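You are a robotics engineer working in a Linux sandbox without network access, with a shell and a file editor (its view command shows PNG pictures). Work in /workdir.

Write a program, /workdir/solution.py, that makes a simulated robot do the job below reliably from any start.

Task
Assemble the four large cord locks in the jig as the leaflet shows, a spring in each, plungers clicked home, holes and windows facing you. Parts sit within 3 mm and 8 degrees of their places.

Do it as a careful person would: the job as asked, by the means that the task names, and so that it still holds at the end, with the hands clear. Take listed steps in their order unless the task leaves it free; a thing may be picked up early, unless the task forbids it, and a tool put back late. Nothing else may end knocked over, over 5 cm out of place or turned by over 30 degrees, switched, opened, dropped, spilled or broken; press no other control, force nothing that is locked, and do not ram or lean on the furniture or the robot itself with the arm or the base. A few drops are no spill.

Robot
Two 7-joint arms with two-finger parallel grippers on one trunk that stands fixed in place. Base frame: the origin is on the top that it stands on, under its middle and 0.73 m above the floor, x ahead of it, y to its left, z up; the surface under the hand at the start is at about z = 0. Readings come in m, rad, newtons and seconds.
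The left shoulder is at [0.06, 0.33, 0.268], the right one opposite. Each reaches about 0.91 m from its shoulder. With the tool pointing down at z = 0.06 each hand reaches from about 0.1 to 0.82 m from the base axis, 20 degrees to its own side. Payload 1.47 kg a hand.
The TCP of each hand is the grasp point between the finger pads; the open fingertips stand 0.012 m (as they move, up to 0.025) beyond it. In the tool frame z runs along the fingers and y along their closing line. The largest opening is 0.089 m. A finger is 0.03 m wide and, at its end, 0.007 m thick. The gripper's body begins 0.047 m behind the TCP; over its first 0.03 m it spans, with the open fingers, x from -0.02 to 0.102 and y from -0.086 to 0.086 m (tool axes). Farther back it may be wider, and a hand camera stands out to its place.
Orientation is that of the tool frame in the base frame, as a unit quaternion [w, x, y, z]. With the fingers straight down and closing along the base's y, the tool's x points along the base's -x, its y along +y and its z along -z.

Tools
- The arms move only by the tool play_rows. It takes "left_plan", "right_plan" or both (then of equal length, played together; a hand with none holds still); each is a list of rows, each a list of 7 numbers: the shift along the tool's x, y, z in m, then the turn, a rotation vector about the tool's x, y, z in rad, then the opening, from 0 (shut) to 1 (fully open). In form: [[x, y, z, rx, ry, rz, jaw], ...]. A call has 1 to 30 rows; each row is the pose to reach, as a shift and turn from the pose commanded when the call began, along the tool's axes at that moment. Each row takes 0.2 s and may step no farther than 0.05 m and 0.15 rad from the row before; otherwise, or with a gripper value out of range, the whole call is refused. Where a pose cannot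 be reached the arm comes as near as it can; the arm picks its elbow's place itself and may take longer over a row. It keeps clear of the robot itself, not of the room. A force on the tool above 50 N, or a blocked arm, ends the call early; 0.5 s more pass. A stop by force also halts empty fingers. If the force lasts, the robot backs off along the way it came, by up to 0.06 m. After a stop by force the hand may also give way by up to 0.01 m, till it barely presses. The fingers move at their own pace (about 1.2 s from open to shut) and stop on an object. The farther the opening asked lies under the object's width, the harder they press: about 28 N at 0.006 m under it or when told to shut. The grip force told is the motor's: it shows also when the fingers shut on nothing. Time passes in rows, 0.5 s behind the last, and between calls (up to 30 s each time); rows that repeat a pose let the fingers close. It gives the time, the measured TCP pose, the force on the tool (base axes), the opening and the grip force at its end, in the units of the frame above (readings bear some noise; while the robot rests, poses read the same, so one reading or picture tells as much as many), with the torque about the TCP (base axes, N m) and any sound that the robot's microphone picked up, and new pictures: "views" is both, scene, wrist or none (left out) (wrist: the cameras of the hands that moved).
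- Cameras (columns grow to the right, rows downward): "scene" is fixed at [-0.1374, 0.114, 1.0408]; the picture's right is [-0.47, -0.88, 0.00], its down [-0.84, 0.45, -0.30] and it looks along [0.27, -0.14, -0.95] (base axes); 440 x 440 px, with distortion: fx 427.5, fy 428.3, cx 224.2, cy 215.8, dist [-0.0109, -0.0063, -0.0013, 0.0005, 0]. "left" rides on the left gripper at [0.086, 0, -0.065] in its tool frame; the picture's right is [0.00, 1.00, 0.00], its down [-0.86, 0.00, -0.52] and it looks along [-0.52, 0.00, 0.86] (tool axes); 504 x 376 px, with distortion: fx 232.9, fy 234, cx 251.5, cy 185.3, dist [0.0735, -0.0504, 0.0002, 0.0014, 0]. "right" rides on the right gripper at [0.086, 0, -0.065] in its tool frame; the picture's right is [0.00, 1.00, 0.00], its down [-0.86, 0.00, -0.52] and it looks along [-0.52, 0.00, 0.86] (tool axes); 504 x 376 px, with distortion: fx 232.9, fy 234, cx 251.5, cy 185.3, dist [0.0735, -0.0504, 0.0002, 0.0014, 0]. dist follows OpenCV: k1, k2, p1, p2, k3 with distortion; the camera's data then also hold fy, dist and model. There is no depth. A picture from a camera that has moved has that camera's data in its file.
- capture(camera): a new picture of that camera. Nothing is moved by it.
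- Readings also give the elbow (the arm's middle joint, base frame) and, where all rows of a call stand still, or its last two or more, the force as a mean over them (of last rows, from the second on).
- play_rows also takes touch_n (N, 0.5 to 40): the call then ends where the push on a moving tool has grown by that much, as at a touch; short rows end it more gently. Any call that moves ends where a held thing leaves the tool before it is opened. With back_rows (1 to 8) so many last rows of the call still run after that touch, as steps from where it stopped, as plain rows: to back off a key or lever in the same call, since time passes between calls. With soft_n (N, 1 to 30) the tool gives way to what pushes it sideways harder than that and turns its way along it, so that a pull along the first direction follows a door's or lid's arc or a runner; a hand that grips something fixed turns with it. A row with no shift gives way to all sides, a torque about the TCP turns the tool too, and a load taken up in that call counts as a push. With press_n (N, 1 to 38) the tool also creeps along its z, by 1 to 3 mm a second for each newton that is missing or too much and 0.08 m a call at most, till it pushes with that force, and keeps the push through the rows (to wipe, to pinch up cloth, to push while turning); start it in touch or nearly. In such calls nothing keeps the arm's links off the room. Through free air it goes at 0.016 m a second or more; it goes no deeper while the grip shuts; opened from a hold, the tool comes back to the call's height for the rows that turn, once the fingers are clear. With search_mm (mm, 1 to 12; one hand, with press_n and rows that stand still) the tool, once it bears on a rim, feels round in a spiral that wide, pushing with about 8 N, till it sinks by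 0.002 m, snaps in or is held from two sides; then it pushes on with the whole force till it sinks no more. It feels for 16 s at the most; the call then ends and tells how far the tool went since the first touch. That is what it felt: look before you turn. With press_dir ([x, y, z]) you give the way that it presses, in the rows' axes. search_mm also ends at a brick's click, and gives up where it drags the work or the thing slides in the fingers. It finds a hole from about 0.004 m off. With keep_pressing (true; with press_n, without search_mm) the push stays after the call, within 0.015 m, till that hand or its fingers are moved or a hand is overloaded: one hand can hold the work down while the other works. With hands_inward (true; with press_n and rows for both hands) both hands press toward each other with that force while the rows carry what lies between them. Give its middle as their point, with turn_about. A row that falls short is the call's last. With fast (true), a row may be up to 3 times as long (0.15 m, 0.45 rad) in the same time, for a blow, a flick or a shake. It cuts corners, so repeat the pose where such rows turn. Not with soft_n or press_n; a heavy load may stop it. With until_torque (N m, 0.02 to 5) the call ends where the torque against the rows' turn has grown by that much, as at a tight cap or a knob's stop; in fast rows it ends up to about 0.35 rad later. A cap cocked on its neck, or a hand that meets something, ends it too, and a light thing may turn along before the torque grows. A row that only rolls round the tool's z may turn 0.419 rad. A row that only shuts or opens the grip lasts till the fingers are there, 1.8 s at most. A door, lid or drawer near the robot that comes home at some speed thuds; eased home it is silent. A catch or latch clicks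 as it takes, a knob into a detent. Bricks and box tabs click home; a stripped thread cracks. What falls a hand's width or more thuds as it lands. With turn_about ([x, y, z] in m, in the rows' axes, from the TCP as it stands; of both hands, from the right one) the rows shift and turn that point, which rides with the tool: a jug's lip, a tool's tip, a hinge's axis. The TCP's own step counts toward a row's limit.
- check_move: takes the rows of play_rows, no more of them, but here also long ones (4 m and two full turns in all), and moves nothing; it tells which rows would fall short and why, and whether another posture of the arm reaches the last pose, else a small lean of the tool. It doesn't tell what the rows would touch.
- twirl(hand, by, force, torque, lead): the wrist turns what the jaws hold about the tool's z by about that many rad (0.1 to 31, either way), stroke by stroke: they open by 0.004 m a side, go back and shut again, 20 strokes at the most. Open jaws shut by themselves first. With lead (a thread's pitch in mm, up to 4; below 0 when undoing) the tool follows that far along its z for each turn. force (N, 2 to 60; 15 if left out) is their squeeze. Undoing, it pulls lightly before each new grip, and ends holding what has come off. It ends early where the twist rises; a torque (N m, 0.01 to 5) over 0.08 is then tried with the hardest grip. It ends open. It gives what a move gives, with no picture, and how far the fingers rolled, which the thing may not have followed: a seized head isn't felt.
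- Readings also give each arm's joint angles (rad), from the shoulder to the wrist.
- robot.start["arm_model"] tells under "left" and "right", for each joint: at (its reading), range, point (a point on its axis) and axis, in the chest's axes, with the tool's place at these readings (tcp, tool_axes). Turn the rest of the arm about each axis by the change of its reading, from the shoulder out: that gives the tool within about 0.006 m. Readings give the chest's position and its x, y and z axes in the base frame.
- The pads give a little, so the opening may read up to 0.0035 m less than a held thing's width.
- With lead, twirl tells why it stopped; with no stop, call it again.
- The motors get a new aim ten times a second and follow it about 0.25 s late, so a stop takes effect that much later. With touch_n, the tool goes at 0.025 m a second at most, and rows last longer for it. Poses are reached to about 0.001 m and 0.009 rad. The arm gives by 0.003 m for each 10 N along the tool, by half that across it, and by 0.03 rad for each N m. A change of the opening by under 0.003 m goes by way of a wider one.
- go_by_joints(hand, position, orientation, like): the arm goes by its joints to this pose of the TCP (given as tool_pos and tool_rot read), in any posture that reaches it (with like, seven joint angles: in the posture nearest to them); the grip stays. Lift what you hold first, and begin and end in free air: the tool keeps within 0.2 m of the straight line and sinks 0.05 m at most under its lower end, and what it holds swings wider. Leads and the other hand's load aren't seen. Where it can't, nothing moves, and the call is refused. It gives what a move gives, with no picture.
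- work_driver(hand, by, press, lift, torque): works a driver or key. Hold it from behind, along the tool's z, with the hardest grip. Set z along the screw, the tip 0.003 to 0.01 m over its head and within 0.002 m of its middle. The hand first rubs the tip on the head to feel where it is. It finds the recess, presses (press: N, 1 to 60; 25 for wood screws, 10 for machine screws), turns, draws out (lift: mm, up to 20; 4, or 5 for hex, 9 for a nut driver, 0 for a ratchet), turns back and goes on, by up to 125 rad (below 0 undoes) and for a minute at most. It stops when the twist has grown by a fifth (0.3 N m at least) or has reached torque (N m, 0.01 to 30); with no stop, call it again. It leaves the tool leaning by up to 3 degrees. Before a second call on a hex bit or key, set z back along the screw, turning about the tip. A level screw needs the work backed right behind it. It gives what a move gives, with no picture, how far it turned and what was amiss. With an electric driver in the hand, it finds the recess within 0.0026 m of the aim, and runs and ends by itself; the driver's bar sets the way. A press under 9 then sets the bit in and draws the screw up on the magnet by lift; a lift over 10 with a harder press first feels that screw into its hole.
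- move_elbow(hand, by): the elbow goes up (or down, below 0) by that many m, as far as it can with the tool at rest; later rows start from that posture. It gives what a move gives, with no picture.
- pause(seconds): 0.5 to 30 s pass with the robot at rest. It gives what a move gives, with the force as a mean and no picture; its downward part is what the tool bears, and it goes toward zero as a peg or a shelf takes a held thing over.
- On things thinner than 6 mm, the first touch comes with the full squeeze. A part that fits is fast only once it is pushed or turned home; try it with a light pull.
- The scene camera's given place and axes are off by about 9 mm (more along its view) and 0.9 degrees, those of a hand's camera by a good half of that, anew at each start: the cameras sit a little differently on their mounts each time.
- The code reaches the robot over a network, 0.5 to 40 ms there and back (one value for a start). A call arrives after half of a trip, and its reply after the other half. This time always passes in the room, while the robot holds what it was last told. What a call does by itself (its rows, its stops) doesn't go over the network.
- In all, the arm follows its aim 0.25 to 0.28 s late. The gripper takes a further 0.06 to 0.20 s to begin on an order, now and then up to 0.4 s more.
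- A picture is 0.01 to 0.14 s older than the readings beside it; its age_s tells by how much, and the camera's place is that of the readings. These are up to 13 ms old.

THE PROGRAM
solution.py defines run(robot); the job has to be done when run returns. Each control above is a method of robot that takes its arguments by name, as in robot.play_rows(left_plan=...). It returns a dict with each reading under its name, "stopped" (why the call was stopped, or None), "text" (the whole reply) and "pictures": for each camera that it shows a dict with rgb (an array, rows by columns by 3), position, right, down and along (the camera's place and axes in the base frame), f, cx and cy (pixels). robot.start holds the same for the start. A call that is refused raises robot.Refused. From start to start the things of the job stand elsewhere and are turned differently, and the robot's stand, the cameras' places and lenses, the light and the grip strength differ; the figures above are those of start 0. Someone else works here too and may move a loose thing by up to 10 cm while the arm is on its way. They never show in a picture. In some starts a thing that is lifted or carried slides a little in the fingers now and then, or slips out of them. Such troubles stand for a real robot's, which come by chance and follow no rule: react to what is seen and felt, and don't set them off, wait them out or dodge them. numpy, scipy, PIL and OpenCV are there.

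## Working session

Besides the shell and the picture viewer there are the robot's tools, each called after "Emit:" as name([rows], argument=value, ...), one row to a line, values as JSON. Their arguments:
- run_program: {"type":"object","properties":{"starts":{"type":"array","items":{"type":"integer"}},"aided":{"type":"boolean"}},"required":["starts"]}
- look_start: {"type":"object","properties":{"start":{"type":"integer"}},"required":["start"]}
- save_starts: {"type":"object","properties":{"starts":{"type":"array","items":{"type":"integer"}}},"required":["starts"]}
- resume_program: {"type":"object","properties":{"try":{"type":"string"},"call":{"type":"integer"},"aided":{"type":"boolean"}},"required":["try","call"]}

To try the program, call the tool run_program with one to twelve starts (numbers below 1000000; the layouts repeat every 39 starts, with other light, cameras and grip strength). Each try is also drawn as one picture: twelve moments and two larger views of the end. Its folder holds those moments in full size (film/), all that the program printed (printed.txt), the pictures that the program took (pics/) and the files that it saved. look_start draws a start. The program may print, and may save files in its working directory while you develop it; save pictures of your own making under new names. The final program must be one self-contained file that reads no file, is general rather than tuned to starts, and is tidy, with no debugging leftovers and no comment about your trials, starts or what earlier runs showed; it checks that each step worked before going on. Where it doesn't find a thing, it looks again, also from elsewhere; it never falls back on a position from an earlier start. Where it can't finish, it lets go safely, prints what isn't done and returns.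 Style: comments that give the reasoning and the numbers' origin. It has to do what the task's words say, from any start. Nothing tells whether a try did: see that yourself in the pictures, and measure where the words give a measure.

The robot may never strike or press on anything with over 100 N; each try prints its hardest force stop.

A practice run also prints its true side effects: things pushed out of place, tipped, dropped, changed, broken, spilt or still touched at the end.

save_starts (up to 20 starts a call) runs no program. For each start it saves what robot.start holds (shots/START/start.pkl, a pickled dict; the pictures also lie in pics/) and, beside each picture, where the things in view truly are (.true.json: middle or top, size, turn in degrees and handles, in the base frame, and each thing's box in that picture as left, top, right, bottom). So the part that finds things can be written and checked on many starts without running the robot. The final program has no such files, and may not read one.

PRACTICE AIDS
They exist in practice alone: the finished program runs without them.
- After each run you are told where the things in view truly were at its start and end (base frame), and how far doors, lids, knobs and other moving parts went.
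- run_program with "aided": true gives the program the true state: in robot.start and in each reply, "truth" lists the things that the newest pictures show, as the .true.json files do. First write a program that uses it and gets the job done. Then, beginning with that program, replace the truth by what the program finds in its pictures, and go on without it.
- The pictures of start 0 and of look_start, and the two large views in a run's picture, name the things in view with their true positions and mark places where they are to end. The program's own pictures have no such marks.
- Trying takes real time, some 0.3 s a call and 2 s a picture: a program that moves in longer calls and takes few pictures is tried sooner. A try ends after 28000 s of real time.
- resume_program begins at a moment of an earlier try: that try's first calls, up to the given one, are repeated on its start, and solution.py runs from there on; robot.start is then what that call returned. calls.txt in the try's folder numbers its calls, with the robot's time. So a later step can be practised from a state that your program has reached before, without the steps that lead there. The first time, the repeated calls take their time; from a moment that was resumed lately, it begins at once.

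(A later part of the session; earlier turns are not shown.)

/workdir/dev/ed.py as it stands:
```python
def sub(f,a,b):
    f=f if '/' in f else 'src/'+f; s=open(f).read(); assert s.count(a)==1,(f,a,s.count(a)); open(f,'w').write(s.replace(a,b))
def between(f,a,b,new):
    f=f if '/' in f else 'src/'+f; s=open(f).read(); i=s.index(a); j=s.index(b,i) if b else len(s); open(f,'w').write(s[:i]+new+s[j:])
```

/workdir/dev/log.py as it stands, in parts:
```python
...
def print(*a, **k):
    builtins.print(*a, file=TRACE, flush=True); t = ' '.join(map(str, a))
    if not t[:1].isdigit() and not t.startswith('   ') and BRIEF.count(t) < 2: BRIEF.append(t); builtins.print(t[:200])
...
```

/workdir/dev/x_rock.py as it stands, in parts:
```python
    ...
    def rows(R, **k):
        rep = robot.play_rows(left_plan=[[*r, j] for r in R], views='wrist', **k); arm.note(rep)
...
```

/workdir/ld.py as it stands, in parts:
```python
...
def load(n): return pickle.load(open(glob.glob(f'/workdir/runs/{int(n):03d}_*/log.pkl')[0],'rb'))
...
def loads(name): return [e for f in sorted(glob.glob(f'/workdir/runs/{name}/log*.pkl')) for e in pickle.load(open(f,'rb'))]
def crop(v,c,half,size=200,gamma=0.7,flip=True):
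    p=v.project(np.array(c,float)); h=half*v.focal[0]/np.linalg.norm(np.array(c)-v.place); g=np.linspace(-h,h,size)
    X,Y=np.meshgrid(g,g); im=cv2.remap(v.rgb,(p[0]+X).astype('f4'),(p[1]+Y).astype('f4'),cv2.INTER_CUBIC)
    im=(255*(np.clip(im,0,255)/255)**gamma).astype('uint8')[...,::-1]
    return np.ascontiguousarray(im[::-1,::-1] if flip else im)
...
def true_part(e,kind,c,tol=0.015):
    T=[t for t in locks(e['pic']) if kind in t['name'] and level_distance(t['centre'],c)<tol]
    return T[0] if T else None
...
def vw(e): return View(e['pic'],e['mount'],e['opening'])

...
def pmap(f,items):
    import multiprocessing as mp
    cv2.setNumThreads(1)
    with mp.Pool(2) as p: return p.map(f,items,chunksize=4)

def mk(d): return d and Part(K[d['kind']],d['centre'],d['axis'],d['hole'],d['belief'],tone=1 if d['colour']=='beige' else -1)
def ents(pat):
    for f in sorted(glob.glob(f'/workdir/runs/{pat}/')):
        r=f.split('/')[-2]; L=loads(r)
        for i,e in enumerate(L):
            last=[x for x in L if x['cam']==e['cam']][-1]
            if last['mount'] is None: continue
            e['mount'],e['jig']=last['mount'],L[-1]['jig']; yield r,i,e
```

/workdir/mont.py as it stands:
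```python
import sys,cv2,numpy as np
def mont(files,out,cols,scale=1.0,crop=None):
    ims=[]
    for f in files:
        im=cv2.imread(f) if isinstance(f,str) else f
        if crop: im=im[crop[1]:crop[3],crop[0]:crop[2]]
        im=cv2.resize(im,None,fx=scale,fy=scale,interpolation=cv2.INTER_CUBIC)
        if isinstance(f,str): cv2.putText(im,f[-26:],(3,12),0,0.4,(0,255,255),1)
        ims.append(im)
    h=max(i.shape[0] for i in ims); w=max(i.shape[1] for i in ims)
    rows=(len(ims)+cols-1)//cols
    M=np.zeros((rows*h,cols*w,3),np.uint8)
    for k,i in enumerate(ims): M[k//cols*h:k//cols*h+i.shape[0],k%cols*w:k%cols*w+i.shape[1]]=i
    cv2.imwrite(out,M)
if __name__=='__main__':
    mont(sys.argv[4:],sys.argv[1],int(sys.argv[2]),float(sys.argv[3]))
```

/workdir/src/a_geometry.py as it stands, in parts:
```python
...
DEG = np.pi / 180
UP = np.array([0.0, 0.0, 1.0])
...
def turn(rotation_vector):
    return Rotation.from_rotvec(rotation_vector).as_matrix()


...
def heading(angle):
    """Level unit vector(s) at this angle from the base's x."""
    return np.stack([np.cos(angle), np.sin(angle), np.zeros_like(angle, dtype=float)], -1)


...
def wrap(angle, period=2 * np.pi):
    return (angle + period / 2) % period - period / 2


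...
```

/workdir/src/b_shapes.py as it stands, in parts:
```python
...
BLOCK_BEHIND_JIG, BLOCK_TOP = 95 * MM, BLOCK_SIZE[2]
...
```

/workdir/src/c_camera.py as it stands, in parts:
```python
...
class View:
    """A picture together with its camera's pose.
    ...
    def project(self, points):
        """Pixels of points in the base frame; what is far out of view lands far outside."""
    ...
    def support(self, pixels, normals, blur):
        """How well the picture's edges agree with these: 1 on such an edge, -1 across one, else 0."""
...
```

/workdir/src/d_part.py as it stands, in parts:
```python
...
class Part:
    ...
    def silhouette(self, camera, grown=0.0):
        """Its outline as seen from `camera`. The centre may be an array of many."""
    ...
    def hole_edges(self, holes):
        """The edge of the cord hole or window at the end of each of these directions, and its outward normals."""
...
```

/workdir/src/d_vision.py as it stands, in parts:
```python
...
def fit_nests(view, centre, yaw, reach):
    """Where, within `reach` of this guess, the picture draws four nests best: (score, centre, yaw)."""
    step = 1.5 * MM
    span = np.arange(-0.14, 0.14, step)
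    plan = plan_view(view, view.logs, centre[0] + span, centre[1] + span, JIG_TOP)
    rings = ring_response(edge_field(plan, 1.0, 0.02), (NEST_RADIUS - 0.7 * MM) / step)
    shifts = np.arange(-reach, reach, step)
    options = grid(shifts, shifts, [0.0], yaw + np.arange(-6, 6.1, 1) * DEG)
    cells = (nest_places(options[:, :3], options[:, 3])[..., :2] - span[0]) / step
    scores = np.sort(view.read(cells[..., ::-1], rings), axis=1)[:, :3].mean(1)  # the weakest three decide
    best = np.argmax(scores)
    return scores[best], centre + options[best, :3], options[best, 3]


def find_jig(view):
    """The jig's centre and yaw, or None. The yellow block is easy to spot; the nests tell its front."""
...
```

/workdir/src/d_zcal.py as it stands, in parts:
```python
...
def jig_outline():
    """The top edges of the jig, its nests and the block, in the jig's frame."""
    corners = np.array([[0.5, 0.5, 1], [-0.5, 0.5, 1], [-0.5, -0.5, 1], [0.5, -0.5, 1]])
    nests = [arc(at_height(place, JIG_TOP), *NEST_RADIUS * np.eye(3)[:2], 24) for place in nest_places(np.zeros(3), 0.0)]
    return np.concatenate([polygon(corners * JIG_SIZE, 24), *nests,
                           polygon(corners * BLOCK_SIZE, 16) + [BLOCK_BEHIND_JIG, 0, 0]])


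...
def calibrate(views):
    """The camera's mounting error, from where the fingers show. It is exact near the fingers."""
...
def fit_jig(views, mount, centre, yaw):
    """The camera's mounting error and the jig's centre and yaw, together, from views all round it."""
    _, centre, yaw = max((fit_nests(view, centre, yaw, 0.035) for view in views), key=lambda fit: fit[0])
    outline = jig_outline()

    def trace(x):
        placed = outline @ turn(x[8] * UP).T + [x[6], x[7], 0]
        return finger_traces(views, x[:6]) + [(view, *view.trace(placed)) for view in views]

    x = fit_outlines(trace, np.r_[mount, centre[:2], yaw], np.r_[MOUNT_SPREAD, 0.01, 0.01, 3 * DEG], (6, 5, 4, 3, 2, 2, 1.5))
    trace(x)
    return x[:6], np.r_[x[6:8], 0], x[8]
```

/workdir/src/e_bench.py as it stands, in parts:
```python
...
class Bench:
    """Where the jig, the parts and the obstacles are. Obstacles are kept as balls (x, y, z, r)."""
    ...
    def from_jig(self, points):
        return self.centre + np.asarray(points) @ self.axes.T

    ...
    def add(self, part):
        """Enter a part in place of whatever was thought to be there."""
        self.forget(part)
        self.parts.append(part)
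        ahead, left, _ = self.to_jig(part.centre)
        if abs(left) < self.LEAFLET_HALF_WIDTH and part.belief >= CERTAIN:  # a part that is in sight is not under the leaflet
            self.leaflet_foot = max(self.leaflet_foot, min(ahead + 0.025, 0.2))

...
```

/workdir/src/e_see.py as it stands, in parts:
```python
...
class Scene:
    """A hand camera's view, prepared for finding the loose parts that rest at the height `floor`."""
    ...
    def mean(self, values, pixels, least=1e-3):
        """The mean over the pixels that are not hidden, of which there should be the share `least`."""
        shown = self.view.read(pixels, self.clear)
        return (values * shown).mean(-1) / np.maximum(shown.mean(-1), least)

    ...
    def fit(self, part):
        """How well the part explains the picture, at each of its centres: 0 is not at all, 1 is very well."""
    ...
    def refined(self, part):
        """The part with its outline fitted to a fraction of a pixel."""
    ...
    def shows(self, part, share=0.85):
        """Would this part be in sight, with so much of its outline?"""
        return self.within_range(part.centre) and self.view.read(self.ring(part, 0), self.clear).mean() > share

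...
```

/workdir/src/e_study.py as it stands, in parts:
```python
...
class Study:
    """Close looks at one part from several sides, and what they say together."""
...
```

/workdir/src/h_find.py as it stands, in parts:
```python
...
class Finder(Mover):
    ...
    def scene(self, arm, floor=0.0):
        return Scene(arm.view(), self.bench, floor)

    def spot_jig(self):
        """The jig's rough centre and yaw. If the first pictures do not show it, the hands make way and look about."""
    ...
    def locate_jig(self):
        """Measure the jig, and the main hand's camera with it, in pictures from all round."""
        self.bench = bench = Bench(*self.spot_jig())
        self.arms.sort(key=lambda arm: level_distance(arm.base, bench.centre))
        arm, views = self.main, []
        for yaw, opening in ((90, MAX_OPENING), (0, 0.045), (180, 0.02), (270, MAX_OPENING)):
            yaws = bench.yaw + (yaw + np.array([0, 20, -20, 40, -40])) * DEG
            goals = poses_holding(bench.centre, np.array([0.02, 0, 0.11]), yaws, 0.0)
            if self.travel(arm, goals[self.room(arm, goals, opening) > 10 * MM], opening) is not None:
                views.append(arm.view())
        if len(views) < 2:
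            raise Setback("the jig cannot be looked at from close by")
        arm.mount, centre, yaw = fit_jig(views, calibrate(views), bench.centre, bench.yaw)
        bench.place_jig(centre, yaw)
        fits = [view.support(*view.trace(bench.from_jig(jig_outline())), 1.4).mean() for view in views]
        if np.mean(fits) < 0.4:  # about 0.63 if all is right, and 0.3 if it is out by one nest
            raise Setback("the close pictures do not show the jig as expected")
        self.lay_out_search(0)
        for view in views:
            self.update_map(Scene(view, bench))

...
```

```bash
cd /workdir && cut -c1-200 runs/024_start73/trace.txt | head -50; cat > j3.py <<'E'
from ld import *
L=loads('024_start73'); print(len(L)); ims=[]
for e in L[:12]:
    e['mount']=L[-1]['mount']; v=vw(e); im=np.clip(v.rgb,0,255).astype('uint8')[...,::-1].copy()
    b=Bench(*L[-1]['jig'])
    for p in v.project(b.from_jig(jig_outline()).mean(-2)): cv2.circle(im,tuple(p.round().astype(int)),0,(0,0,255),1)
    ims.append(im); print(e['tag'],e['jig'],e['mount'])
while len(ims)%3: ims.append(ims[0]*0)
cv2.imwrite('v/a.png',np.vstack([np.hstack(ims[i:i+3]) for i in range(0,len(ims),3)]))
E
python j3.py
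```

```text
2 [4+3.0] do/attempt/locate_jig/park/move_high t8 r 25 [ 284.7 -556.4  329.2] [-90.2  -0.2] o 0.0888 g 0.0 F [0.0, 0.5, 0.1] 
4 [8+3.1] do/attempt/locate_jig t12 l 17 [258.4 137.3 109.9] [90.2  0.1] o 0.089 g 0.1 F [0.4, -0.4, -0.4] 
     #0  
6 [13+3.2] do/attempt/locate_jig t17 l 17 [278.3 117.1 109.6] [0.2 0. ] o 0.0452 g 0.0 F [-0.4, 0.3, 0.3] 
     #1  
7 [16+0.9] do/attempt/locate_jig/raise_elbow move_elbow  [[0.0381, 0.3898, 0.558], [-0.0432, -0.2813, 0.5435]] t: 17.8 left_tool_pos: [0.2784, 0.1171, 0.1097] left_tool_rot: [-0.001, -0.002, 1.0, 0.0]
9 [17+4.0] do/attempt/locate_jig t24 l 29 [237.9 116.2 108.9] [-180.    0.] o 0.0199 g 0.0 F [0.3, -0.6, 0.6] 
     #2  
10 [21+0.7] do/attempt/locate_jig/raise_elbow move_elbow  [[-0.0352, 0.3637, 0.5492], [-0.0432, -0.2813, 0.5435]] t: 25.0 left_tool_pos: [0.2379, 0.1162, 0.1089] left_tool_rot: [0.0, 1.0, 0.0, 0.0] le
12 [22+3.1] do/attempt/locate_jig t29 l 17 [258.2  97.4 110.1] [-90.3  -0.2] o 0.0885 g 0.1 F [0.5, -0.2, -1.0] 
     #3  
Setback: the close pictures do not show the jig as expected.
13 [28+1.9] do/attempt/locate_jig/raise_elbow move_elbow  [[-0.0257, 0.329, 0.5551], [-0.0432, -0.2813, 0.5435]] t: 33.2 left_tool_pos: [0.258, 0.0972, 0.1093] left_tool_rot: [-0.001, 0.706, 0.708, 0.
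15 [31+3.9] do/attempt/locate_jig t40 l 29 [258.2 136.  109.1] [89.8  0.1] o 0.0885 g 0.0 F [-0.3, -0.7, 0.2] 
     #4  
17 [35+3.1] do/attempt/locate_jig t44 l 17 [278.5 116.3 109.9] [0.1 0. ] o 0.045 g 0.0 F [-0.1, -0.5, -0.5] 
     #5  
19 [39+4.9] do/attempt/locate_jig t50 l 29 [238.7 117.3 109.1] [179.9   0.1] o 0.0196 g 0.1 F [-0.7, 0.0, 0.4] 
     #6  
21 [44+3.7] do/attempt/locate_jig t54 l 17 [259.2  96.6 109.7] [-90.    0.2] o 0.0889 g 0.0 F [-0.6, -0.2, 0.5] 
     #7  
Setback: the close pictures do not show the jig as expected.
22 [52+2.6] do/attempt/locate_jig/raise_elbow move_elbow  [[0.0008, 0.3539, 0.5593], [-0.0444, -0.2821, 0.5459]] t: 58.4 left_tool_pos: [0.259, 0.0968, 0.1094] left_tool_rot: [0.001, 0.707, 0.707, -0.
24 [55+5.0] do/attempt/locate_jig t65 l 29 [259.  135.9 109.2] [90.  -0.2] o 0.0889 g 0.1 F [0.3, 0.3, -0.4] 
     #8  
25 [60+0.9] do/attempt/locate_jig/raise_elbow move_elbow  [[0.0315, 0.4285, 0.5458], [-0.0417, -0.2821, 0.5462]] t: 65.6 left_tool_pos: [0.259, 0.1358, 0.1092] left_tool_rot: [-0.002, -0.707, 0.707, -
27 [61+2.8] do/attempt/locate_jig t70 l 17 [278.2 116.4 110. ] [ 0.2 -0. ] o 0.0447 g 0.0 F [-1.1, 0.3, 0.8] 
     #9  
28 [64+0.7] do/attempt/locate_jig/raise_elbow move_elbow  [[0.0649, 0.4173, 0.5532], [-0.0417, -0.2821, 0.5462]] t: 70.5 left_tool_pos: [0.2782, 0.1164, 0.1099] left_tool_rot: [-0.001, -0.002, 1.0, -0
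30 [65+4.4] do/attempt/locate_jig t77 l 29 [239.3 116.6 110.3] [-180.    0.] o 0.0196 g 0.1 F [1.0, -0.4, -0.6] 
     #10  
32 [70+3.0] do/attempt/locate_jig t81 l 17 [259.1  96.4 109.8] [-89.9  -0. ] o 0.0883 g 0.1 F [-0.4, -0.4, -0.3] 
     #11  
Setback: the close pictures do not show the jig as expected.
Not done: any of the locks, as the jig was not found.
12
do/attempt/locate_jig (array([0.2574, 0.1157, 0.    ]), np.float64(0.0)) [ 0.0015 -0.0031 -0.0007  0.0105 -0.0012  0.0057]
do/attempt/locate_jig (array([0.2574, 0.1157, 0.    ]), np.float64(0.0)) [ 0.0015 -0.0031 -0.0007  0.0105 -0.0012  0.0057]
do/attempt/locate_jig (array([0.2574, 0.1157, 0.    ]), np.float64(0.0)) [ 0.0015 -0.0031 -0.0007  0.0105 -0.0012  0.0057]
do/attempt/locate_jig (array([0.2574, 0.1157, 0.    ]), np.float64(0.0)) [ 0.0015 -0.0031 -0.0007  0.0105 -0.0012  0.0057]
do/attempt/locate_jig (array([0.2574, 0.1157, 0.    ]), np.float64(0.0)) [ 0.0015 -0.0031 -0.0007  0.0105 -0.0012  0.0057]
do/attempt/locate_jig (array([0.2574, 0.1157, 0.    ]), np.float64(0.0)) [ 0.0015 -0.0031 -0.0007  0.0105 -0.0012  0.0057]
do/attempt/locate_jig (array([0.2574, 0.1157, 0.    ]), np.float64(0.0)) [ 0.0015 -0.0031 -0.0007  0.0105 -0.0012  0.0057]
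do/attempt/locate_jig (array([0.2574, 0.1157, 0.    ]), np.float64(0.0)) [ 0.0015 -0.0031 -0.0007  0.0105 -0.0012  0.0057]
do/attempt/locate_jig (array([0.2574, 0.1157, 0.    ]), np.float64(0.0)) [ 0.0015 -0.0031 -0.0007  0.0105 -0.0012  0.0057]
do/attempt/locate_jig (array([0.2574, 0.1157, 0.    ]), np.float64(0.0)) [ 0.0015 -0.0031 -0.0007  0.0105 -0.0012  0.0057]
do/attempt/locate_jig (array([0.2574, 0.1157, 0.    ]), np.float64(0.0)) [ 0.0015 -0.0031 -0.0007  0.0105 -0.0012  0.0057]
do/attempt/locate_jig (array([0.2574, 0.1157, 0.    ]), np.float64(0.0)) [ 0.0015 -0.0031 -0.0007  0.0105 -0.0012  0.0057]
```

View /workdir/v/a.png

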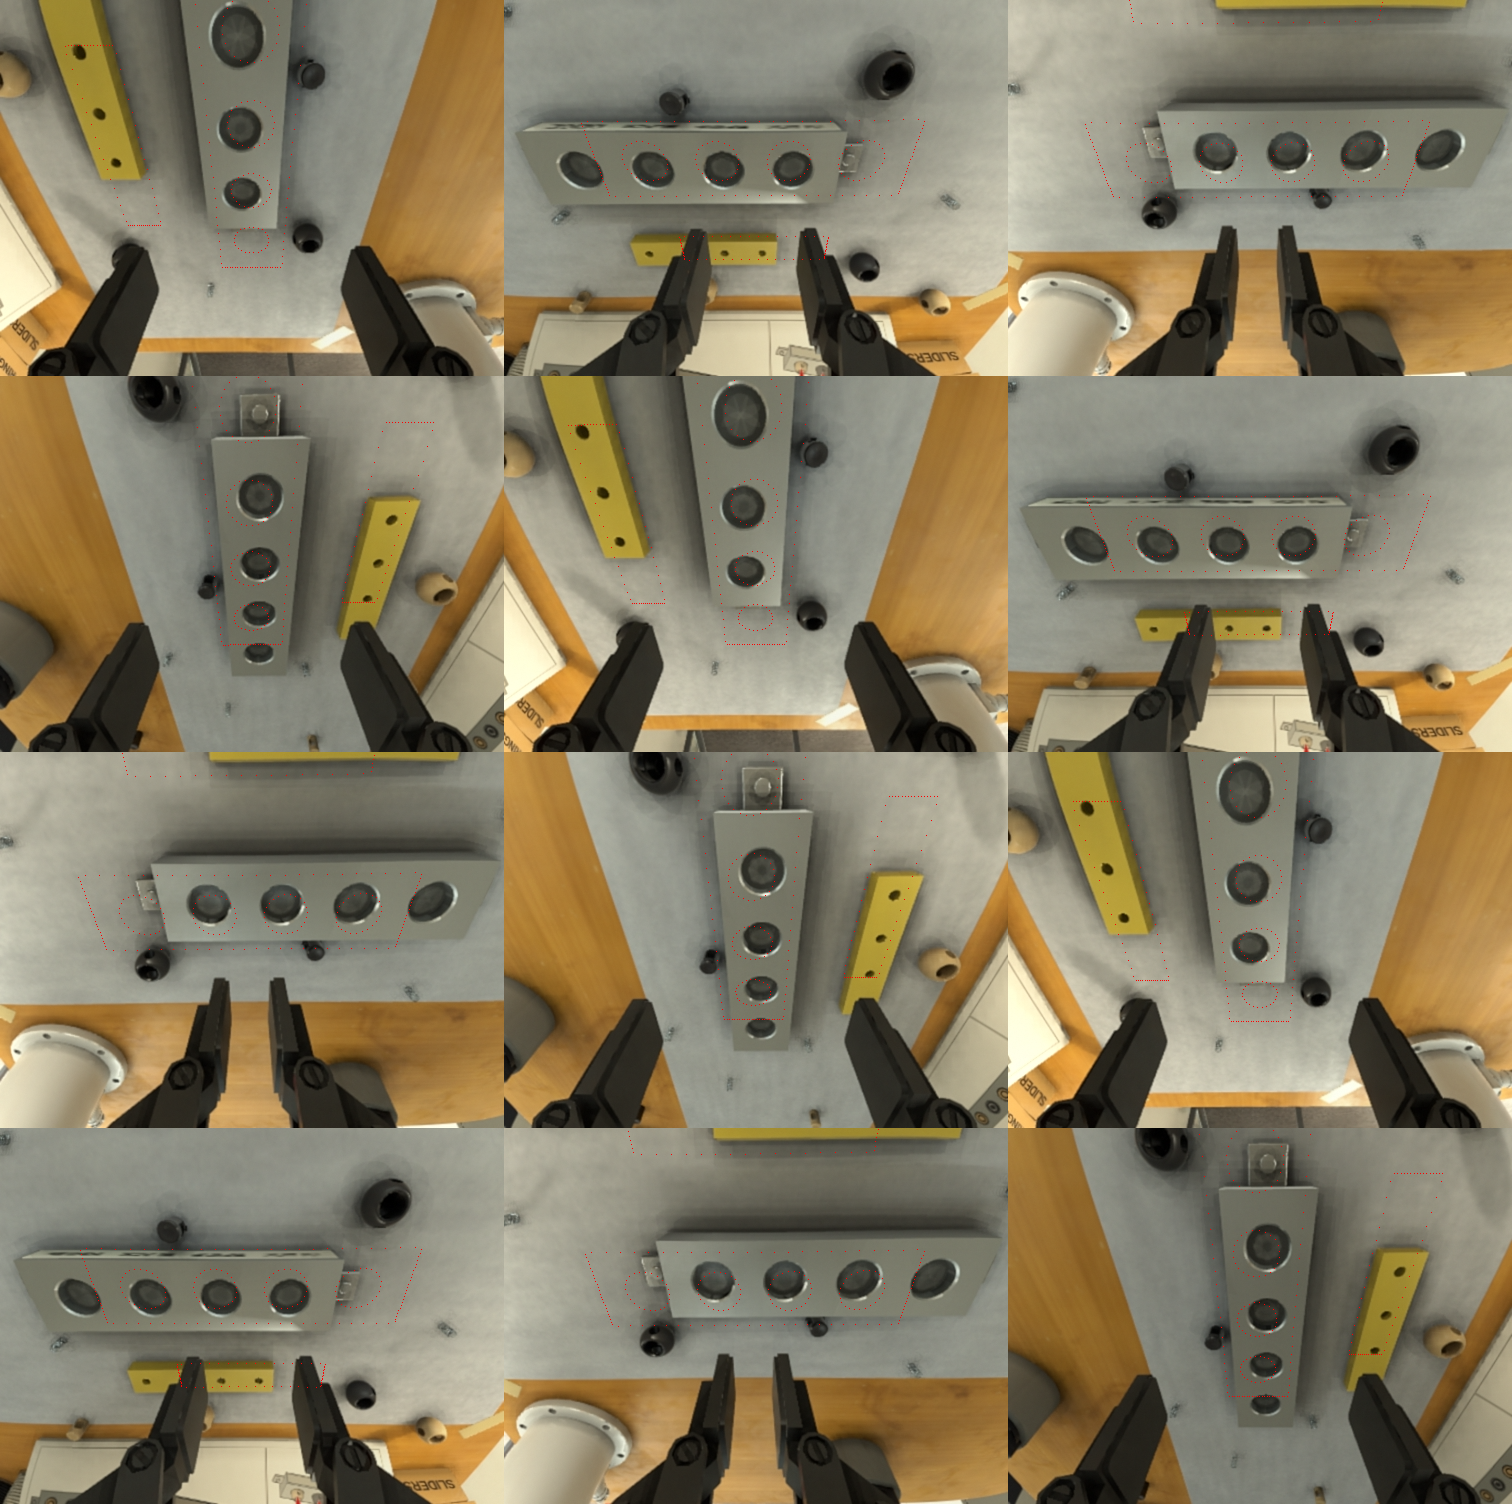

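Emit:
save_starts(starts=[73,112,151,190,229,100,101,102,103,104,105,106,107,108,109,110,111,113,114,115])

```text
shots/73: start.pkl, pics/000_scene.true.json, pics/000_right.true.json, pics/000_left.true.json
shots/112: start.pkl, pics/000_scene.true.json, pics/000_right.true.json, pics/000_left.true.json
shots/151: start.pkl, pics/000_scene.true.json, pics/000_right.true.json, pics/000_left.true.json
shots/190: start.pkl, pics/000_scene.true.json, pics/000_right.true.json, pics/000_left.true.json
shots/229: start.pkl, pics/000_scene.true.json, pics/000_right.true.json, pics/000_left.true.json
shots/100: start.pkl, pics/000_scene.true.json, pics/000_right.true.json, pics/000_left.true.json
shots/101: start.pkl, pics/000_scene.true.json, pics/000_right.true.json, pics/000_left.true.json
shots/102: start.pkl, pics/000_scene.true.json, pics/000_right.true.json, pics/000_left.true.json
shots/103: start.pkl, pics/000_scene.true.json, pics/000_right.true.json, pics/000_left.true.json
shots/104: start.pkl, pics/000_scene.true.json, pics/000_right.true.json, pics/000_left.true.json
shots/105: start.pkl, pics/000_scene.true.json, pics/000_right.true.json, pics/000_left.true.json
shots/106: start.pkl, pics/000_scene.true.json, pics/000_right.true.json, pics/000_left.true.json
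shots/107: start.pkl, pics/000_scene.true.json, pics/000_right.true.json, pics/000_left.true.json
shots/108: start.pkl, pics/000_scene.true.json, pics/000_right.true.json, pics/000_left.true.json
shots/109: start.pkl, pics/000_scene.true.json, pics/000_right.true.json, pics/000_left.true.json
shots/110: start.pkl, pics/000_scene.true.json, pics/000_right.true.json, pics/000_left.true.json
shots/111: start.pkl, pics/000_scene.true.json, pics/000_right.true.json, pics/000_left.true.json
shots/113: start.pkl, pics/000_scene.true.json, pics/000_right.true.json, pics/000_left.true.json
shots/114: start.pkl, pics/000_scene.true.json, pics/000_right.true.json, pics/000_left.true.json
shots/115: start.pkl, pics/000_scene.true.json, pics/000_right.true.json, pics/000_left.true.json
```

```bash
cd /workdir && cat > j4.py <<'E'
from ld import *
import json
TRUE={}
for s in range(39):
    for f in glob.glob(f'shots/{s}/pics/*.true.json'):
        d=json.load(open(f)); d=d if isinstance(d,list) else d.get('things',d)
        for t in d:
            if t['name']=='spring block': TRUE[s]=t
def one(s):
    st=pickle.load(open(f'shots/{s}/start.pkl','rb')); v=View(st['pictures']['scene']); f=find_jig(v); t=TRUE.get(s%39)
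    if f is None or t is None: return s,f,t and 1
    yaw=wrap((t['yaw']+90)*DEG,np.pi); c=np.array(t['centre'])*[1,1,0]-BLOCK_BEHIND_JIG*heading(yaw)
    return s,((f[0]-c)@turn(yaw*UP)*1000)[:2].round().astype(int).tolist(),round(wrap(f[1]-yaw)/DEG)
if __name__=='__main__':
    print(*pmap(one,sorted(int(x) for x in os.listdir('shots'))),sep='; ')
E
python j4.py; python - <<'E'
import cv2
a=cv2.imread('/workdir/shots/73/pics/000_scene.png'); cv2.imwrite('/workdir/v/a.png',cv2.resize(a,None,fx=2,fy=2,interpolation=cv2.INTER_CUBIC))
E
```

```text
(0, [-20, 12], 0); (1, [15, 6], 0); (2, [4, 2], 1); (3, (array([0.3135, 0.4165, 0.    ]), np.float64(0.0)), None); (4, (array([0.311, 0.413, 0.   ]), np.float64(0.0)), None); (5, [19, -3], 0); (6, [3, -3], -1); (7, (array([0.316, 0.351, 0.   ]), np.float64(0.017453292519943098)), None); (8, [-1, -5], 0); (9, [-8, 3], -1); (10, (array([0.2745, 0.0935, 0.    ]), np.float64(0.0)), None); (11, (array([0.2735, 0.0925, 0.    ]), np.float64(0.017453292519943098)), None); (12, [3, 4], 1); (13, (array([0.214 , 0.4475, 0.    ]), np.float64(0.017453292519943098)), None); (14, [4, -9], 0); (15, (array([0.2605, 0.384 , 0.    ]), np.float64(0.0)), None); (16, [11, -4], 0); (17, [3, 3], -1); (18, [6, 0], 0); (19, [-11, 15], 0); (20, [16, 9], -1); (21, (array([0.2655, 0.3325, 0.    ]), np.float64(0.0)), None); (22, [197, -11], -179); (23, (array([0.31 , 0.369, 0.   ]), np.float64(0.017453292519943098)), None); (24, (array([0.308, 0.355, 0.   ]), np.float64(0.017453292519943098)), None); (25, (array([0.2934, 0.4117, 0.    ]), np.float64(0.03490658503988664)), None); (26, (array([0.3065, 0.455 , 0.    ]), np.float64(0.0)), None); (27, [12, 1], 0); (28, [-11, -14], 1); (29, [3, 8], 1); (30, [-5, -17], -1); (31, [2, -7], -1); (32, (array([0.3209,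 0.3858, 0.    ]), np.float64(0.0)), None); (33, (array([0.3385, 0.3725, 0.    ]), np.float64(-0.017453292519943098)), None); (34, [-13, 7], 0); (35, (array([0.267, 0.414, 0.   ]), np.float64(0.0)), None); (36, [-11, 1], -1); (37, (array([0.2615, 0.073 , 0.    ]), np.float64(0.0)), None); (38, [12, 0], -1); (39, [-17, 4], 1); (73, [-8, 46], 0); (100, [194, 14], 179); (101, (array([0.3095, 0.367 , 0.    ]), np.float64(0.0)), None); (102, (array([0.303 , 0.3755, 0.    ]), np.float64(0.017453292519943098)), None); (103, (array([0.2615, 0.416 , 0.    ]), np.float64(-0.017453292519943098)), None); (104, (array([0.3125, 0.468 , 0.    ]), np.float64(0.0)), None); (105, [15, 16], -1); (106, [5, 2], 0); (107, [-13, 7], 0); (108, [-12, -2], -1); (109, [8, 1], 0); (110, (array([0.3099, 0.3677, 0.    ]), np.float64(0.03490658503988664)), None); (111, (array([0.306 , 0.3935, 0.    ]), np.float64(-0.017453292519943098)), None); (112, [-3, 14], 0); (113, (array([0.2874, 0.4232, 0.    ]), np.float64(0.0)), None); (114, [5, -26], -1); (115, (array([0.2655, 0.069 , 0.    ]), np.float64(0.0)), None); (151, [-15, -5], 0); (190, [-2, -2], -1); (229, [9, -24], 0)
```

View /workdir/v/a.png

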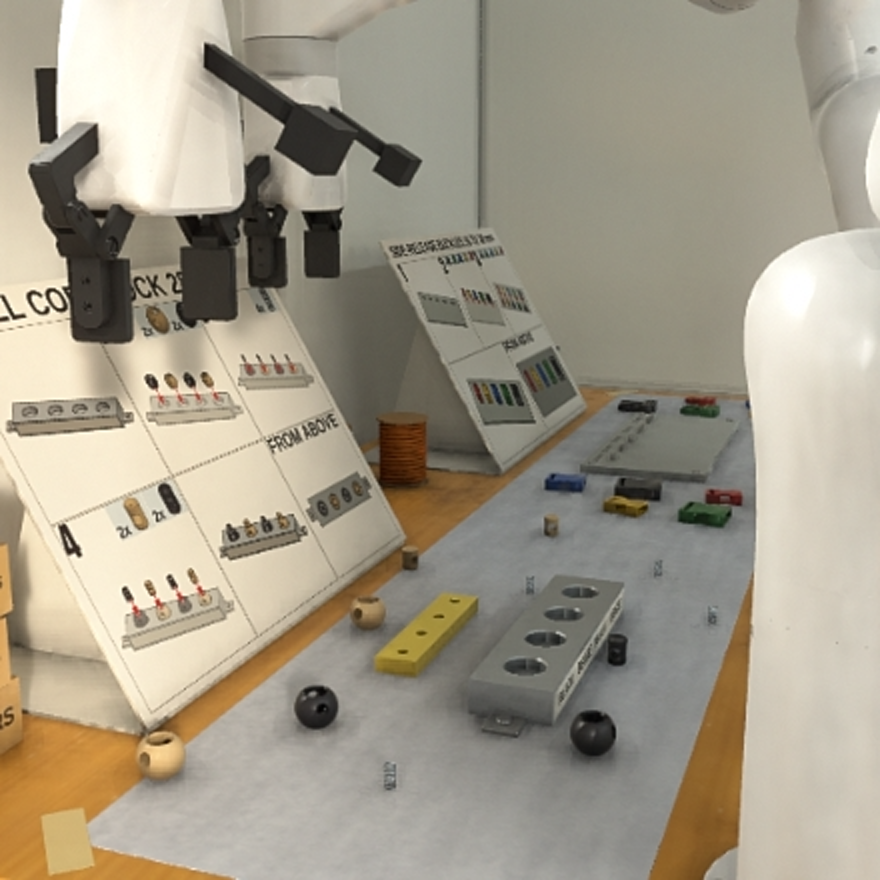

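```bash
cd /workdir && cat > /tmp/ed5.py <<'E'
import sys; sys.path.insert(0,'dev')
from ed import *
sub('d_vision.py',"span = np.arange(-0.14, 0.14, step)","span = np.arange(-reach - 0.1, reach + 0.1, step)")
sub('d_zcal.py',"""    _, centre, yaw = max((fit_nests(view, centre, yaw, 0.035) for view in views), key=lambda fit: fit[0])
""","""    # A scene camera that looks flatly over the bench puts the jig 0.05 m off with an error of one degree.
    _, centre, yaw = max((fit_nests(view, centre, yaw, 0.1) for view in views), key=lambda fit: fit[0])
""")
sub('h_find.py',"self.bench = bench = Bench(*self.spot_jig())","self.bench = bench = self.bench or Bench(*self.spot_jig())")
E
python /tmp/ed5.py; cat > j5.py <<'E'
from ld import *
import itertools as it
for r,g in it.groupby(ents('024_*'),key=lambda x:x[0]):
    E=[e for _,_,e in g if e['tag'].endswith('locate_jig')][:4]
    V=[View(e['pic'],None,e['opening']) for e in E]; L=loads(r)[0]['jig']; t=time.time()
    m,c,y=fit_jig(V,calibrate(V),*L); b=Bench(c,y)
    print(r,L[0],c,round(y/DEG,2),round(np.mean([v.support(*v.trace(b.from_jig(jig_outline())),1.4).mean() for v in V]),2),round(time.time()-t,1))
E
python j5.py; grep -n "plunger 1 " runs/024_start70/trace.txt; awk '/plunger 1 /{f=1} f{print} /plunger 2 /{exit}' runs/024_start70/trace.txt | grep -v update_map | sed 's#do/assemble/attempt/take_turn/##' | cut -c1-230
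```

```text
024_start54 [0.2744 0.4002 0.    ] [0.2645 0.3691 0.    ] 0.12 0.57 1.7
024_start60 [0.262  0.3155 0.    ] [0.2663 0.3199 0.    ] -0.06 0.62 1.2
024_start63 [0.319  0.3715 0.    ] [0.3142 0.3698 0.    ] -0.1 0.61 1.6
024_start69 [0.32  0.223 0.   ] [0.3141 0.2194 0.    ] 0.28 0.58 1.7
024_start70 [0.2775 0.071  0.    ] [0.2657 0.0702 0.    ] 0.12 0.61 1.9
024_start73 [0.2574 0.1157 0.    ] [0.2645 0.0691 0.    ] -0.1 0.57 1.6
483:      plunger 1 0.25
      plunger 1 0.25
373 [938+2.7] do/attempt/take_turn/fetch/find/study/go_close t868 l 16 [ 72.3 -12.2  60.1] [170.2  37.7] o 0.0445 g 0.1 F [-0.2, -0.3, -0.9] 
     #111 plunger [0.103, -0.017, 0.01] y29 t0 
       add seen beige plunger [103.9 -16.6   9.5] b6.6 -> beige plunger [103.5 -16.6   9.5] b50.0 y36.1 hs0.55 es1.27
375 [942+3.7] do/attempt/take_turn/fetch/find/study/go_close t874 l 24 [104.5 -30.2  60.8] [106.2  25. ] o 0.0445 g 0.0 F [-0.3, 0.5, 0.0] 
     #112 plunger [0.103, -0.017, 0.01] y29 t0 
       add seen beige plunger [104.1 -15.7   9.5] b10.2 -> beige plunger [104.6 -17.1   9.5] b50.0 y35.6 hs0.57 es0.67
377 [948+3.3] do/attempt/take_turn/fetch/pick/grip/hover t880 l 23 [112.2 -21.6  57.8] [155.5   5.9] o 0.0223 g 0.1 F [0.1, -0.1, 0.1] 
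     #113 plunger [0.103, -0.017, 0.01] y29 t0 
       add seen beige plunger [104.  -16.9   9.5] b6.3 -> beige plunger [104.3 -17.1   9.5] b50.0 y37.7 hs0.63 es1.31
378 [952+1.2] do/attempt/take_turn/fetch/pick/grip/feel_for/straight t882 l 5 [109.1 -22.   37.3] [155.5   5.9] o 0.0223 g 0.1 F [-0.4, -0.7, 0.7] 
379 [954+0.9] do/attempt/take_turn/fetch/pick/grip/set_jaw t884 l 1 [109.1 -22.   37.3] [155.5   5.8] o 0.0138 g 14.7 F [0.8, 0.4, -0.1] 
380 [955+1.9] do/attempt/take_turn/fetch/pick/lift t885 l 7 [114.2 -24.2  94.8] [155.5   5.8] o 0.0138 g 15.1 F [-0.1, -0.4, 0.1] 
382 [957+5.4] do/attempt/take_turn/put_plunger/bring_over t891 l 25 [269.7  96.5  79.8] [-152.3    5.8] o 0.0138 g 14.9 F [0.2, -0.2, 0.4] 
     #114 shell [0.266, 0.096, 0.026] y-89 t0 tool[ 0.9 -0.8 53.7]; plunger [0.263, 0.093, 0.052] y82 t1 tool[-5.7  0.3 28.2] held[-4.3  0.  28.3]
383 [962+1.1] do/attempt/take_turn/put_plunger/feel_for/straight t892 l 2 [271.   97.5  69.4] [-152.3    5.8] o 0.0138 g 15.0 F [0.6, -0.6, 0.2] 
384 [963+1.2] do/attempt/take_turn/put_plunger/straight t893 l 2 [271.8  97.7  64.3] [-152.3    6. ] o 0.0138 g 14.9 F [-0.3, 0.1, 8.2] {'heard': 'snap'}
385 [964+1.0] do/attempt/take_turn/put_plunger/let_go/set_jaw t894 l 1 [271.8  97.8  64.5] [-152.2    6. ] o 0.0209 g 0.0 F [0.3, 0.5, 0.2] 
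386 [965+0.9] do/attempt/take_turn/put_plunger/let_go/lift t896 l 6 [274.2  98.8  83.8] [-152.2    6. ] o 0.0209 g 0.1 F [-0.5, 0.2, -0.1] 
388 [966+2.4] do/attempt/take_turn/check_plunger/inspect t898 l 10 [236.5  80.8  86.8] [-154.9   37.8] o 0.0605 g 0.0 F [-0.1, 0.6, -0.1] 
     #115 shell [0.265, 0.095, 0.026] y-89 t0; plunger [0.265, 0.095, 0.037] y82 t0 
      plunger 2 0.0
```

```bash
cd /workdir && grep -B12 -A32 -m1 "turned by -5" runs/024_start63/trace.txt | grep -v update_map | sed 's#do/assemble/attempt/take_turn/##' | cut -c1-200
```

```text
123 [331+3.0] do/attempt/take_turn/fetch/pick/grip/feel_for/straight t291 l 5 [165.2 560.7  31.4] [-176.2   -0. ] o 0.0358 g 0.1 F [0.4, -0.1, 0.0] 
124 [334+2.7] do/attempt/take_turn/fetch/pick/grip/set_jaw t292 l 1 [164.9 561.1  31.4] [-176.2    0.1] o 0.0266 g 13.8 F [0.5, -0.2, 0.4] 
125 [337+3.4] do/attempt/take_turn/fetch/pick/lift t295 l 8 [164.8 560.9  93.2] [-176.2   -0. ] o 0.0266 g 13.3 F [-0.4, 0.4, -0.4] 
126 [340+1.1] do/attempt/take_turn/put_shell/bring_over/raise_elbow move_elbow  [[-0.0477, 0.2607, 0.5378], [-0.0721, -0.3251, 0.535]] t: 295.7 left_tool_pos: [0.165, 0.5608, 0.093] left_tool_rot: [-0
128 [341+7.1] do/attempt/take_turn/put_shell/bring_over t301 l 24 [315.6 294.5  61.5] [-179.3    0. ] o 0.0266 g 13.7 F [0.4, -0.5, -0.6] 
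     #44 shell [0.316, 0.294, 0.041] y-90 t0 tool[ 1.   0.3 20.3] held[-0.5  0.  20.5]
129 [348+1.5] do/attempt/take_turn/put_shell/feel_for/straight t302 l 3 [315.3 295.   49.6] [-179.3    0. ] o 0.0266 g 13.6 F [-0.4, 0.3, -0.1] 
130 [350+0.7] do/attempt/take_turn/put_shell/let_go/set_jaw t303 l 1 [315.2 294.9  49.6] [-179.4    0. ] o 0.0344 g 0.0 F [0.7, 0.3, 0.4] 
131 [351+1.2] do/attempt/take_turn/put_shell/let_go/lift t305 l 6 [315.6 295.3  80.3] [-179.3    0. ] o 0.0344 g 0.1 F [-0.1, 0.3, 0.1] 
133 [352+1.9] do/attempt/take_turn/check_shell/study_shell/study/go_close t307 l 7 [283.5 295.4  66.7] [-179.8    0.1] o 0.0584 g 0.0 F [0.0, 0.5, -0.6] 
     #45 shell [0.316, 0.295, 0.026] y-89 t0; plunger [0.275, 0.287, 0.01] y-44 t0 
       add seen beige shell [314.1 294.7  26. ] b8.4 -> beige shell [315.  296.2  26. ] b50.0 y84.4 hs0.64 es0.00
The beige shell in nest 4 is turned by -5 degrees; turning it back.
135 [355+2.0] do/attempt/take_turn/check_shell/square_up/grip/hover t310 l 7 [316.2 296.1  79. ] [174.7   0.1] o 0.0366 g 0.0 F [-0.7, -0.1, 0.0] 
     #46 shell [0.316, 0.295, 0.026] y-89 t0 
       add seen beige shell [315.7 294.   26. ] b3.1 -> beige shell [315.1 296.5  26. ] b50.0 y84.2 hs0.72 es0.00
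136 [358+1.7] do/attempt/take_turn/check_shell/square_up/grip/feel_for/straight t312 l 7 [316.1 296.8  48.9] [174.7   0.1] o 0.0366 g 0.0 F [-0.2, -0.9, -0.3] 
137 [360+1.4] do/attempt/take_turn/check_shell/square_up/grip/set_jaw t314 l 1 [316.2 296.7  49.3] [174.2   0.1] o 0.0275 g 15.5 F [-0.9, 0.6, 0.4] 
138 [361+2.3] do/attempt/take_turn/check_shell/square_up/straight t315 l 6 [316.1 296.5  49.3] [179.9   0.1] o 0.0275 g 15.6 F [-0.2, 0.6, 1.3] 
139 [363+1.1] do/attempt/take_turn/check_shell/square_up/let_go/set_jaw t316 l 1 [316.1 296.5  49.3] [179.9   0.1] o 0.0362 g 0.1 F [-0.4, 0.4, 0.4] 
140 [365+1.4] do/attempt/take_turn/check_shell/square_up/let_go/lift t318 l 6 [316.6 297.2  79.7] [179.9   0.1] o 0.0362 g 0.0 F [-0.1, -0.2, 0.0] 
142 [366+2.5] do/attempt/take_turn/check_shell/study_shell/study/go_close t320 l 7 [283.8 295.3  66.7] [179.9   0.1] o 0.0581 g 0.1 F [0.4, -0.1, 0.2] 
     #47 shell [0.315, 0.296, 0.026] y-85 t0; plunger [0.275, 0.287, 0.01] y-44 t0 
       add seen beige shell [314.1 296.2  26. ] b8.6 -> beige shell [314.5 296.   26. ] b50.0 y-84.6 hs0.70 es0.00
The beige shell in nest 4 is turned by 5 degrees; turning it back.
144 [370+3.3] do/attempt/take_turn/check_shell/square_up/grip/hover t323 l 7 [316.2 295.8  78.5] [-174.6    0. ] o 0.0358 g 0.0 F [0.5, 0.1, -0.2] 
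     #48 shell [0.315, 0.296, 0.026] y-85 t0 
       add seen beige shell [315.4 296.8  26. ] b7.6 -> beige shell [314.3 296.4  26. ] b50.0 y-84.9 hs0.76 es0.00
145 [374+3.0] do/attempt/take_turn/check_shell/square_up/grip/feel_for/straight t325 l 6 [314.8 296.5  48.5] [-174.6    0. ] o 0.0358 g 0.2 F [0.1, 0.3, -0.3] 
146 [377+4.9] do/attempt/take_turn/check_shell/square_up/grip/set_jaw t327 l 1 [314.9 296.4  49. ] [-174.6    0. ] o 0.0268 g 16.2 F [-0.5, -0.4, -0.5] 
147 [382+4.4] do/attempt/take_turn/check_shell/square_up/straight t329 l 6 [315.2 296.4  49.4] [-180.     0.1] o 0.0268 g 16.4 F [-0.6, -0.1, 0.4] 
148 [387+0.9] do/attempt/take_turn/check_shell/square_up/let_go/set_jaw t330 l 1 [315.2 296.4  49.3] [-180.     0.1] o 0.0345 g 0.1 F [0.4, -0.2, -0.2] 
149 [387+1.2] do/attempt/take_turn/check_shell/square_up/let_go/lift t331 l 6 [315.2 297.1  80.3] [-180.     0.1] o 0.0345 g 0.0 F [0.7, -0.4, -0.6] 
151 [389+2.2] do/attempt/take_turn/check_shell/study_shell/study/go_close t333 l 7 [283.1 295.8  66.8] [-180.     0.1] o 0.0584 g 0.1 F [-0.2, 0.2, 0.8] 
     #49 shell [0.316, 0.297, 0.026] y-90 t1; plunger [0.275, 0.287, 0.01] y-44 t0 
       add seen beige shell [313.7 296.5  26. ] b8.4 -> beige shell [314.4 296.1  26. ] b50.0 y-89.5 hs0.64 es0.00
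153 [392+4.0] do/attempt/take_turn/fetch/find/study/go_close t339 l 22 [190.5 364.   60. ] [150.1  38. ] o 0.0376 g 0.0 F [0.1, -0.2, -0.7] 
     #50 spring [0.214, 0.35, 0.007] y84 t0 
       add seen steel spring [212.5 350.2   7. ] b5.4 -> steel spring [212.5 350.2   7. ] b50.0 hs0.00 es0.00
155 [398+5.3] do/attempt/take_turn/fetch/find/study/go_close t346 l 27 [200.3 326.4  59.5] [-119.5   38. ] o 0.0376 g 0.0 F [0.0, 0.0, 0.3] 
     #51 spring [0.214, 0.35, 0.007] y84 t0 
       add seen steel spring [213.3 350.2   7. ] b8.2 -> steel spring [213. 350.   7.] b50.0 hs0.00 es0.00
157 [405+4.3] do/attempt/take_turn/fetch/move_into_open/pick/grip/hover t352 l 21 [225.5 356.2  59.1] [-149.8   15.1] o 0.0142 g 0.1 F [-0.5, 0.0, 0.0] 
     #52 spring [0.214, 0.35, 0.007] y84 t0 
```

```bash
cd /workdir && cat > k5.py <<'E'
# replay plunger studies: errors of the yaw estimate
from ld import *
def groups(pat):
    G=[];cur=None
    for r,i,e in ents(pat):
        t=e['tag']
        if e['part'] and e['part']['kind']=='plunger' and (t.endswith('go_close') or t.endswith('hover')) and 'fetch' in t:
            tr=true_part(e,'plunger',e['part']['centre'])
            if not tr or tr['tilt']>10: continue
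            key=(r,tuple(tr['centre']),tr['yaw'])
            if key!=cur: G.append([]); cur=key
            G[-1].append((r,i,e,tr))
    return G
def study_of(g):
    st=Study(mk(g[0][2]['part']))
    for r,i,e,tr in g:
        b=Bench(*e['jig']); sc=Scene(vw(e),b)
        if e['tag'].endswith('hover'):
            if sc.shows(st.part): st.add(sc,4.0)
        else: st.add(sc)
    return st
def overlay(sc,part,size=260):
    v=sc.view; half=0.014; im=crop(v,part.centre,half,size,flip=False); p=v.project(part.centre); h=half*v.focal[0]/np.linalg.norm(part.centre-v.place)
    def draw(pts,col):
        for q in (v.project(pts)-p+h)/(2*h)*(size-1): cv2.circle(im,tuple(q.round().astype(int)),1,col,-1)
    draw(part.silhouette(v.place).mean(-2),(0,255,0))
    if part.hole is not None:
        hole=part.hole*np.sign(part.hole@(v.place-part.centre)); draw(part.hole_edges(hole[None])[0][0].mean(-2),(0,0,255))
    return np.ascontiguousarray(im[::-1,::-1])
if __name__=='__main__':
    g=[g for g in groups('024_start70') if g[0][1]==111][0]; st=study_of(g); rows=[[],[],[]]
    for (r,i,e,tr),look in zip(g,st.looks):
        p=look.scene.refined(look.options[0]); true=heading((tr['yaw']+90)*DEG)
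        rows[0].append(crop(look.scene.view,p.centre,0.014,260)); rows[1].append(overlay(look.scene,replace(p,hole=st.part.hole))); rows[2].append(overlay(look.scene,replace(p,hole=true)))
    cv2.imwrite('v/a.png',np.vstack([np.hstack(r) for r in rows]))
E
python k5.py
```

```text
(no output)
```

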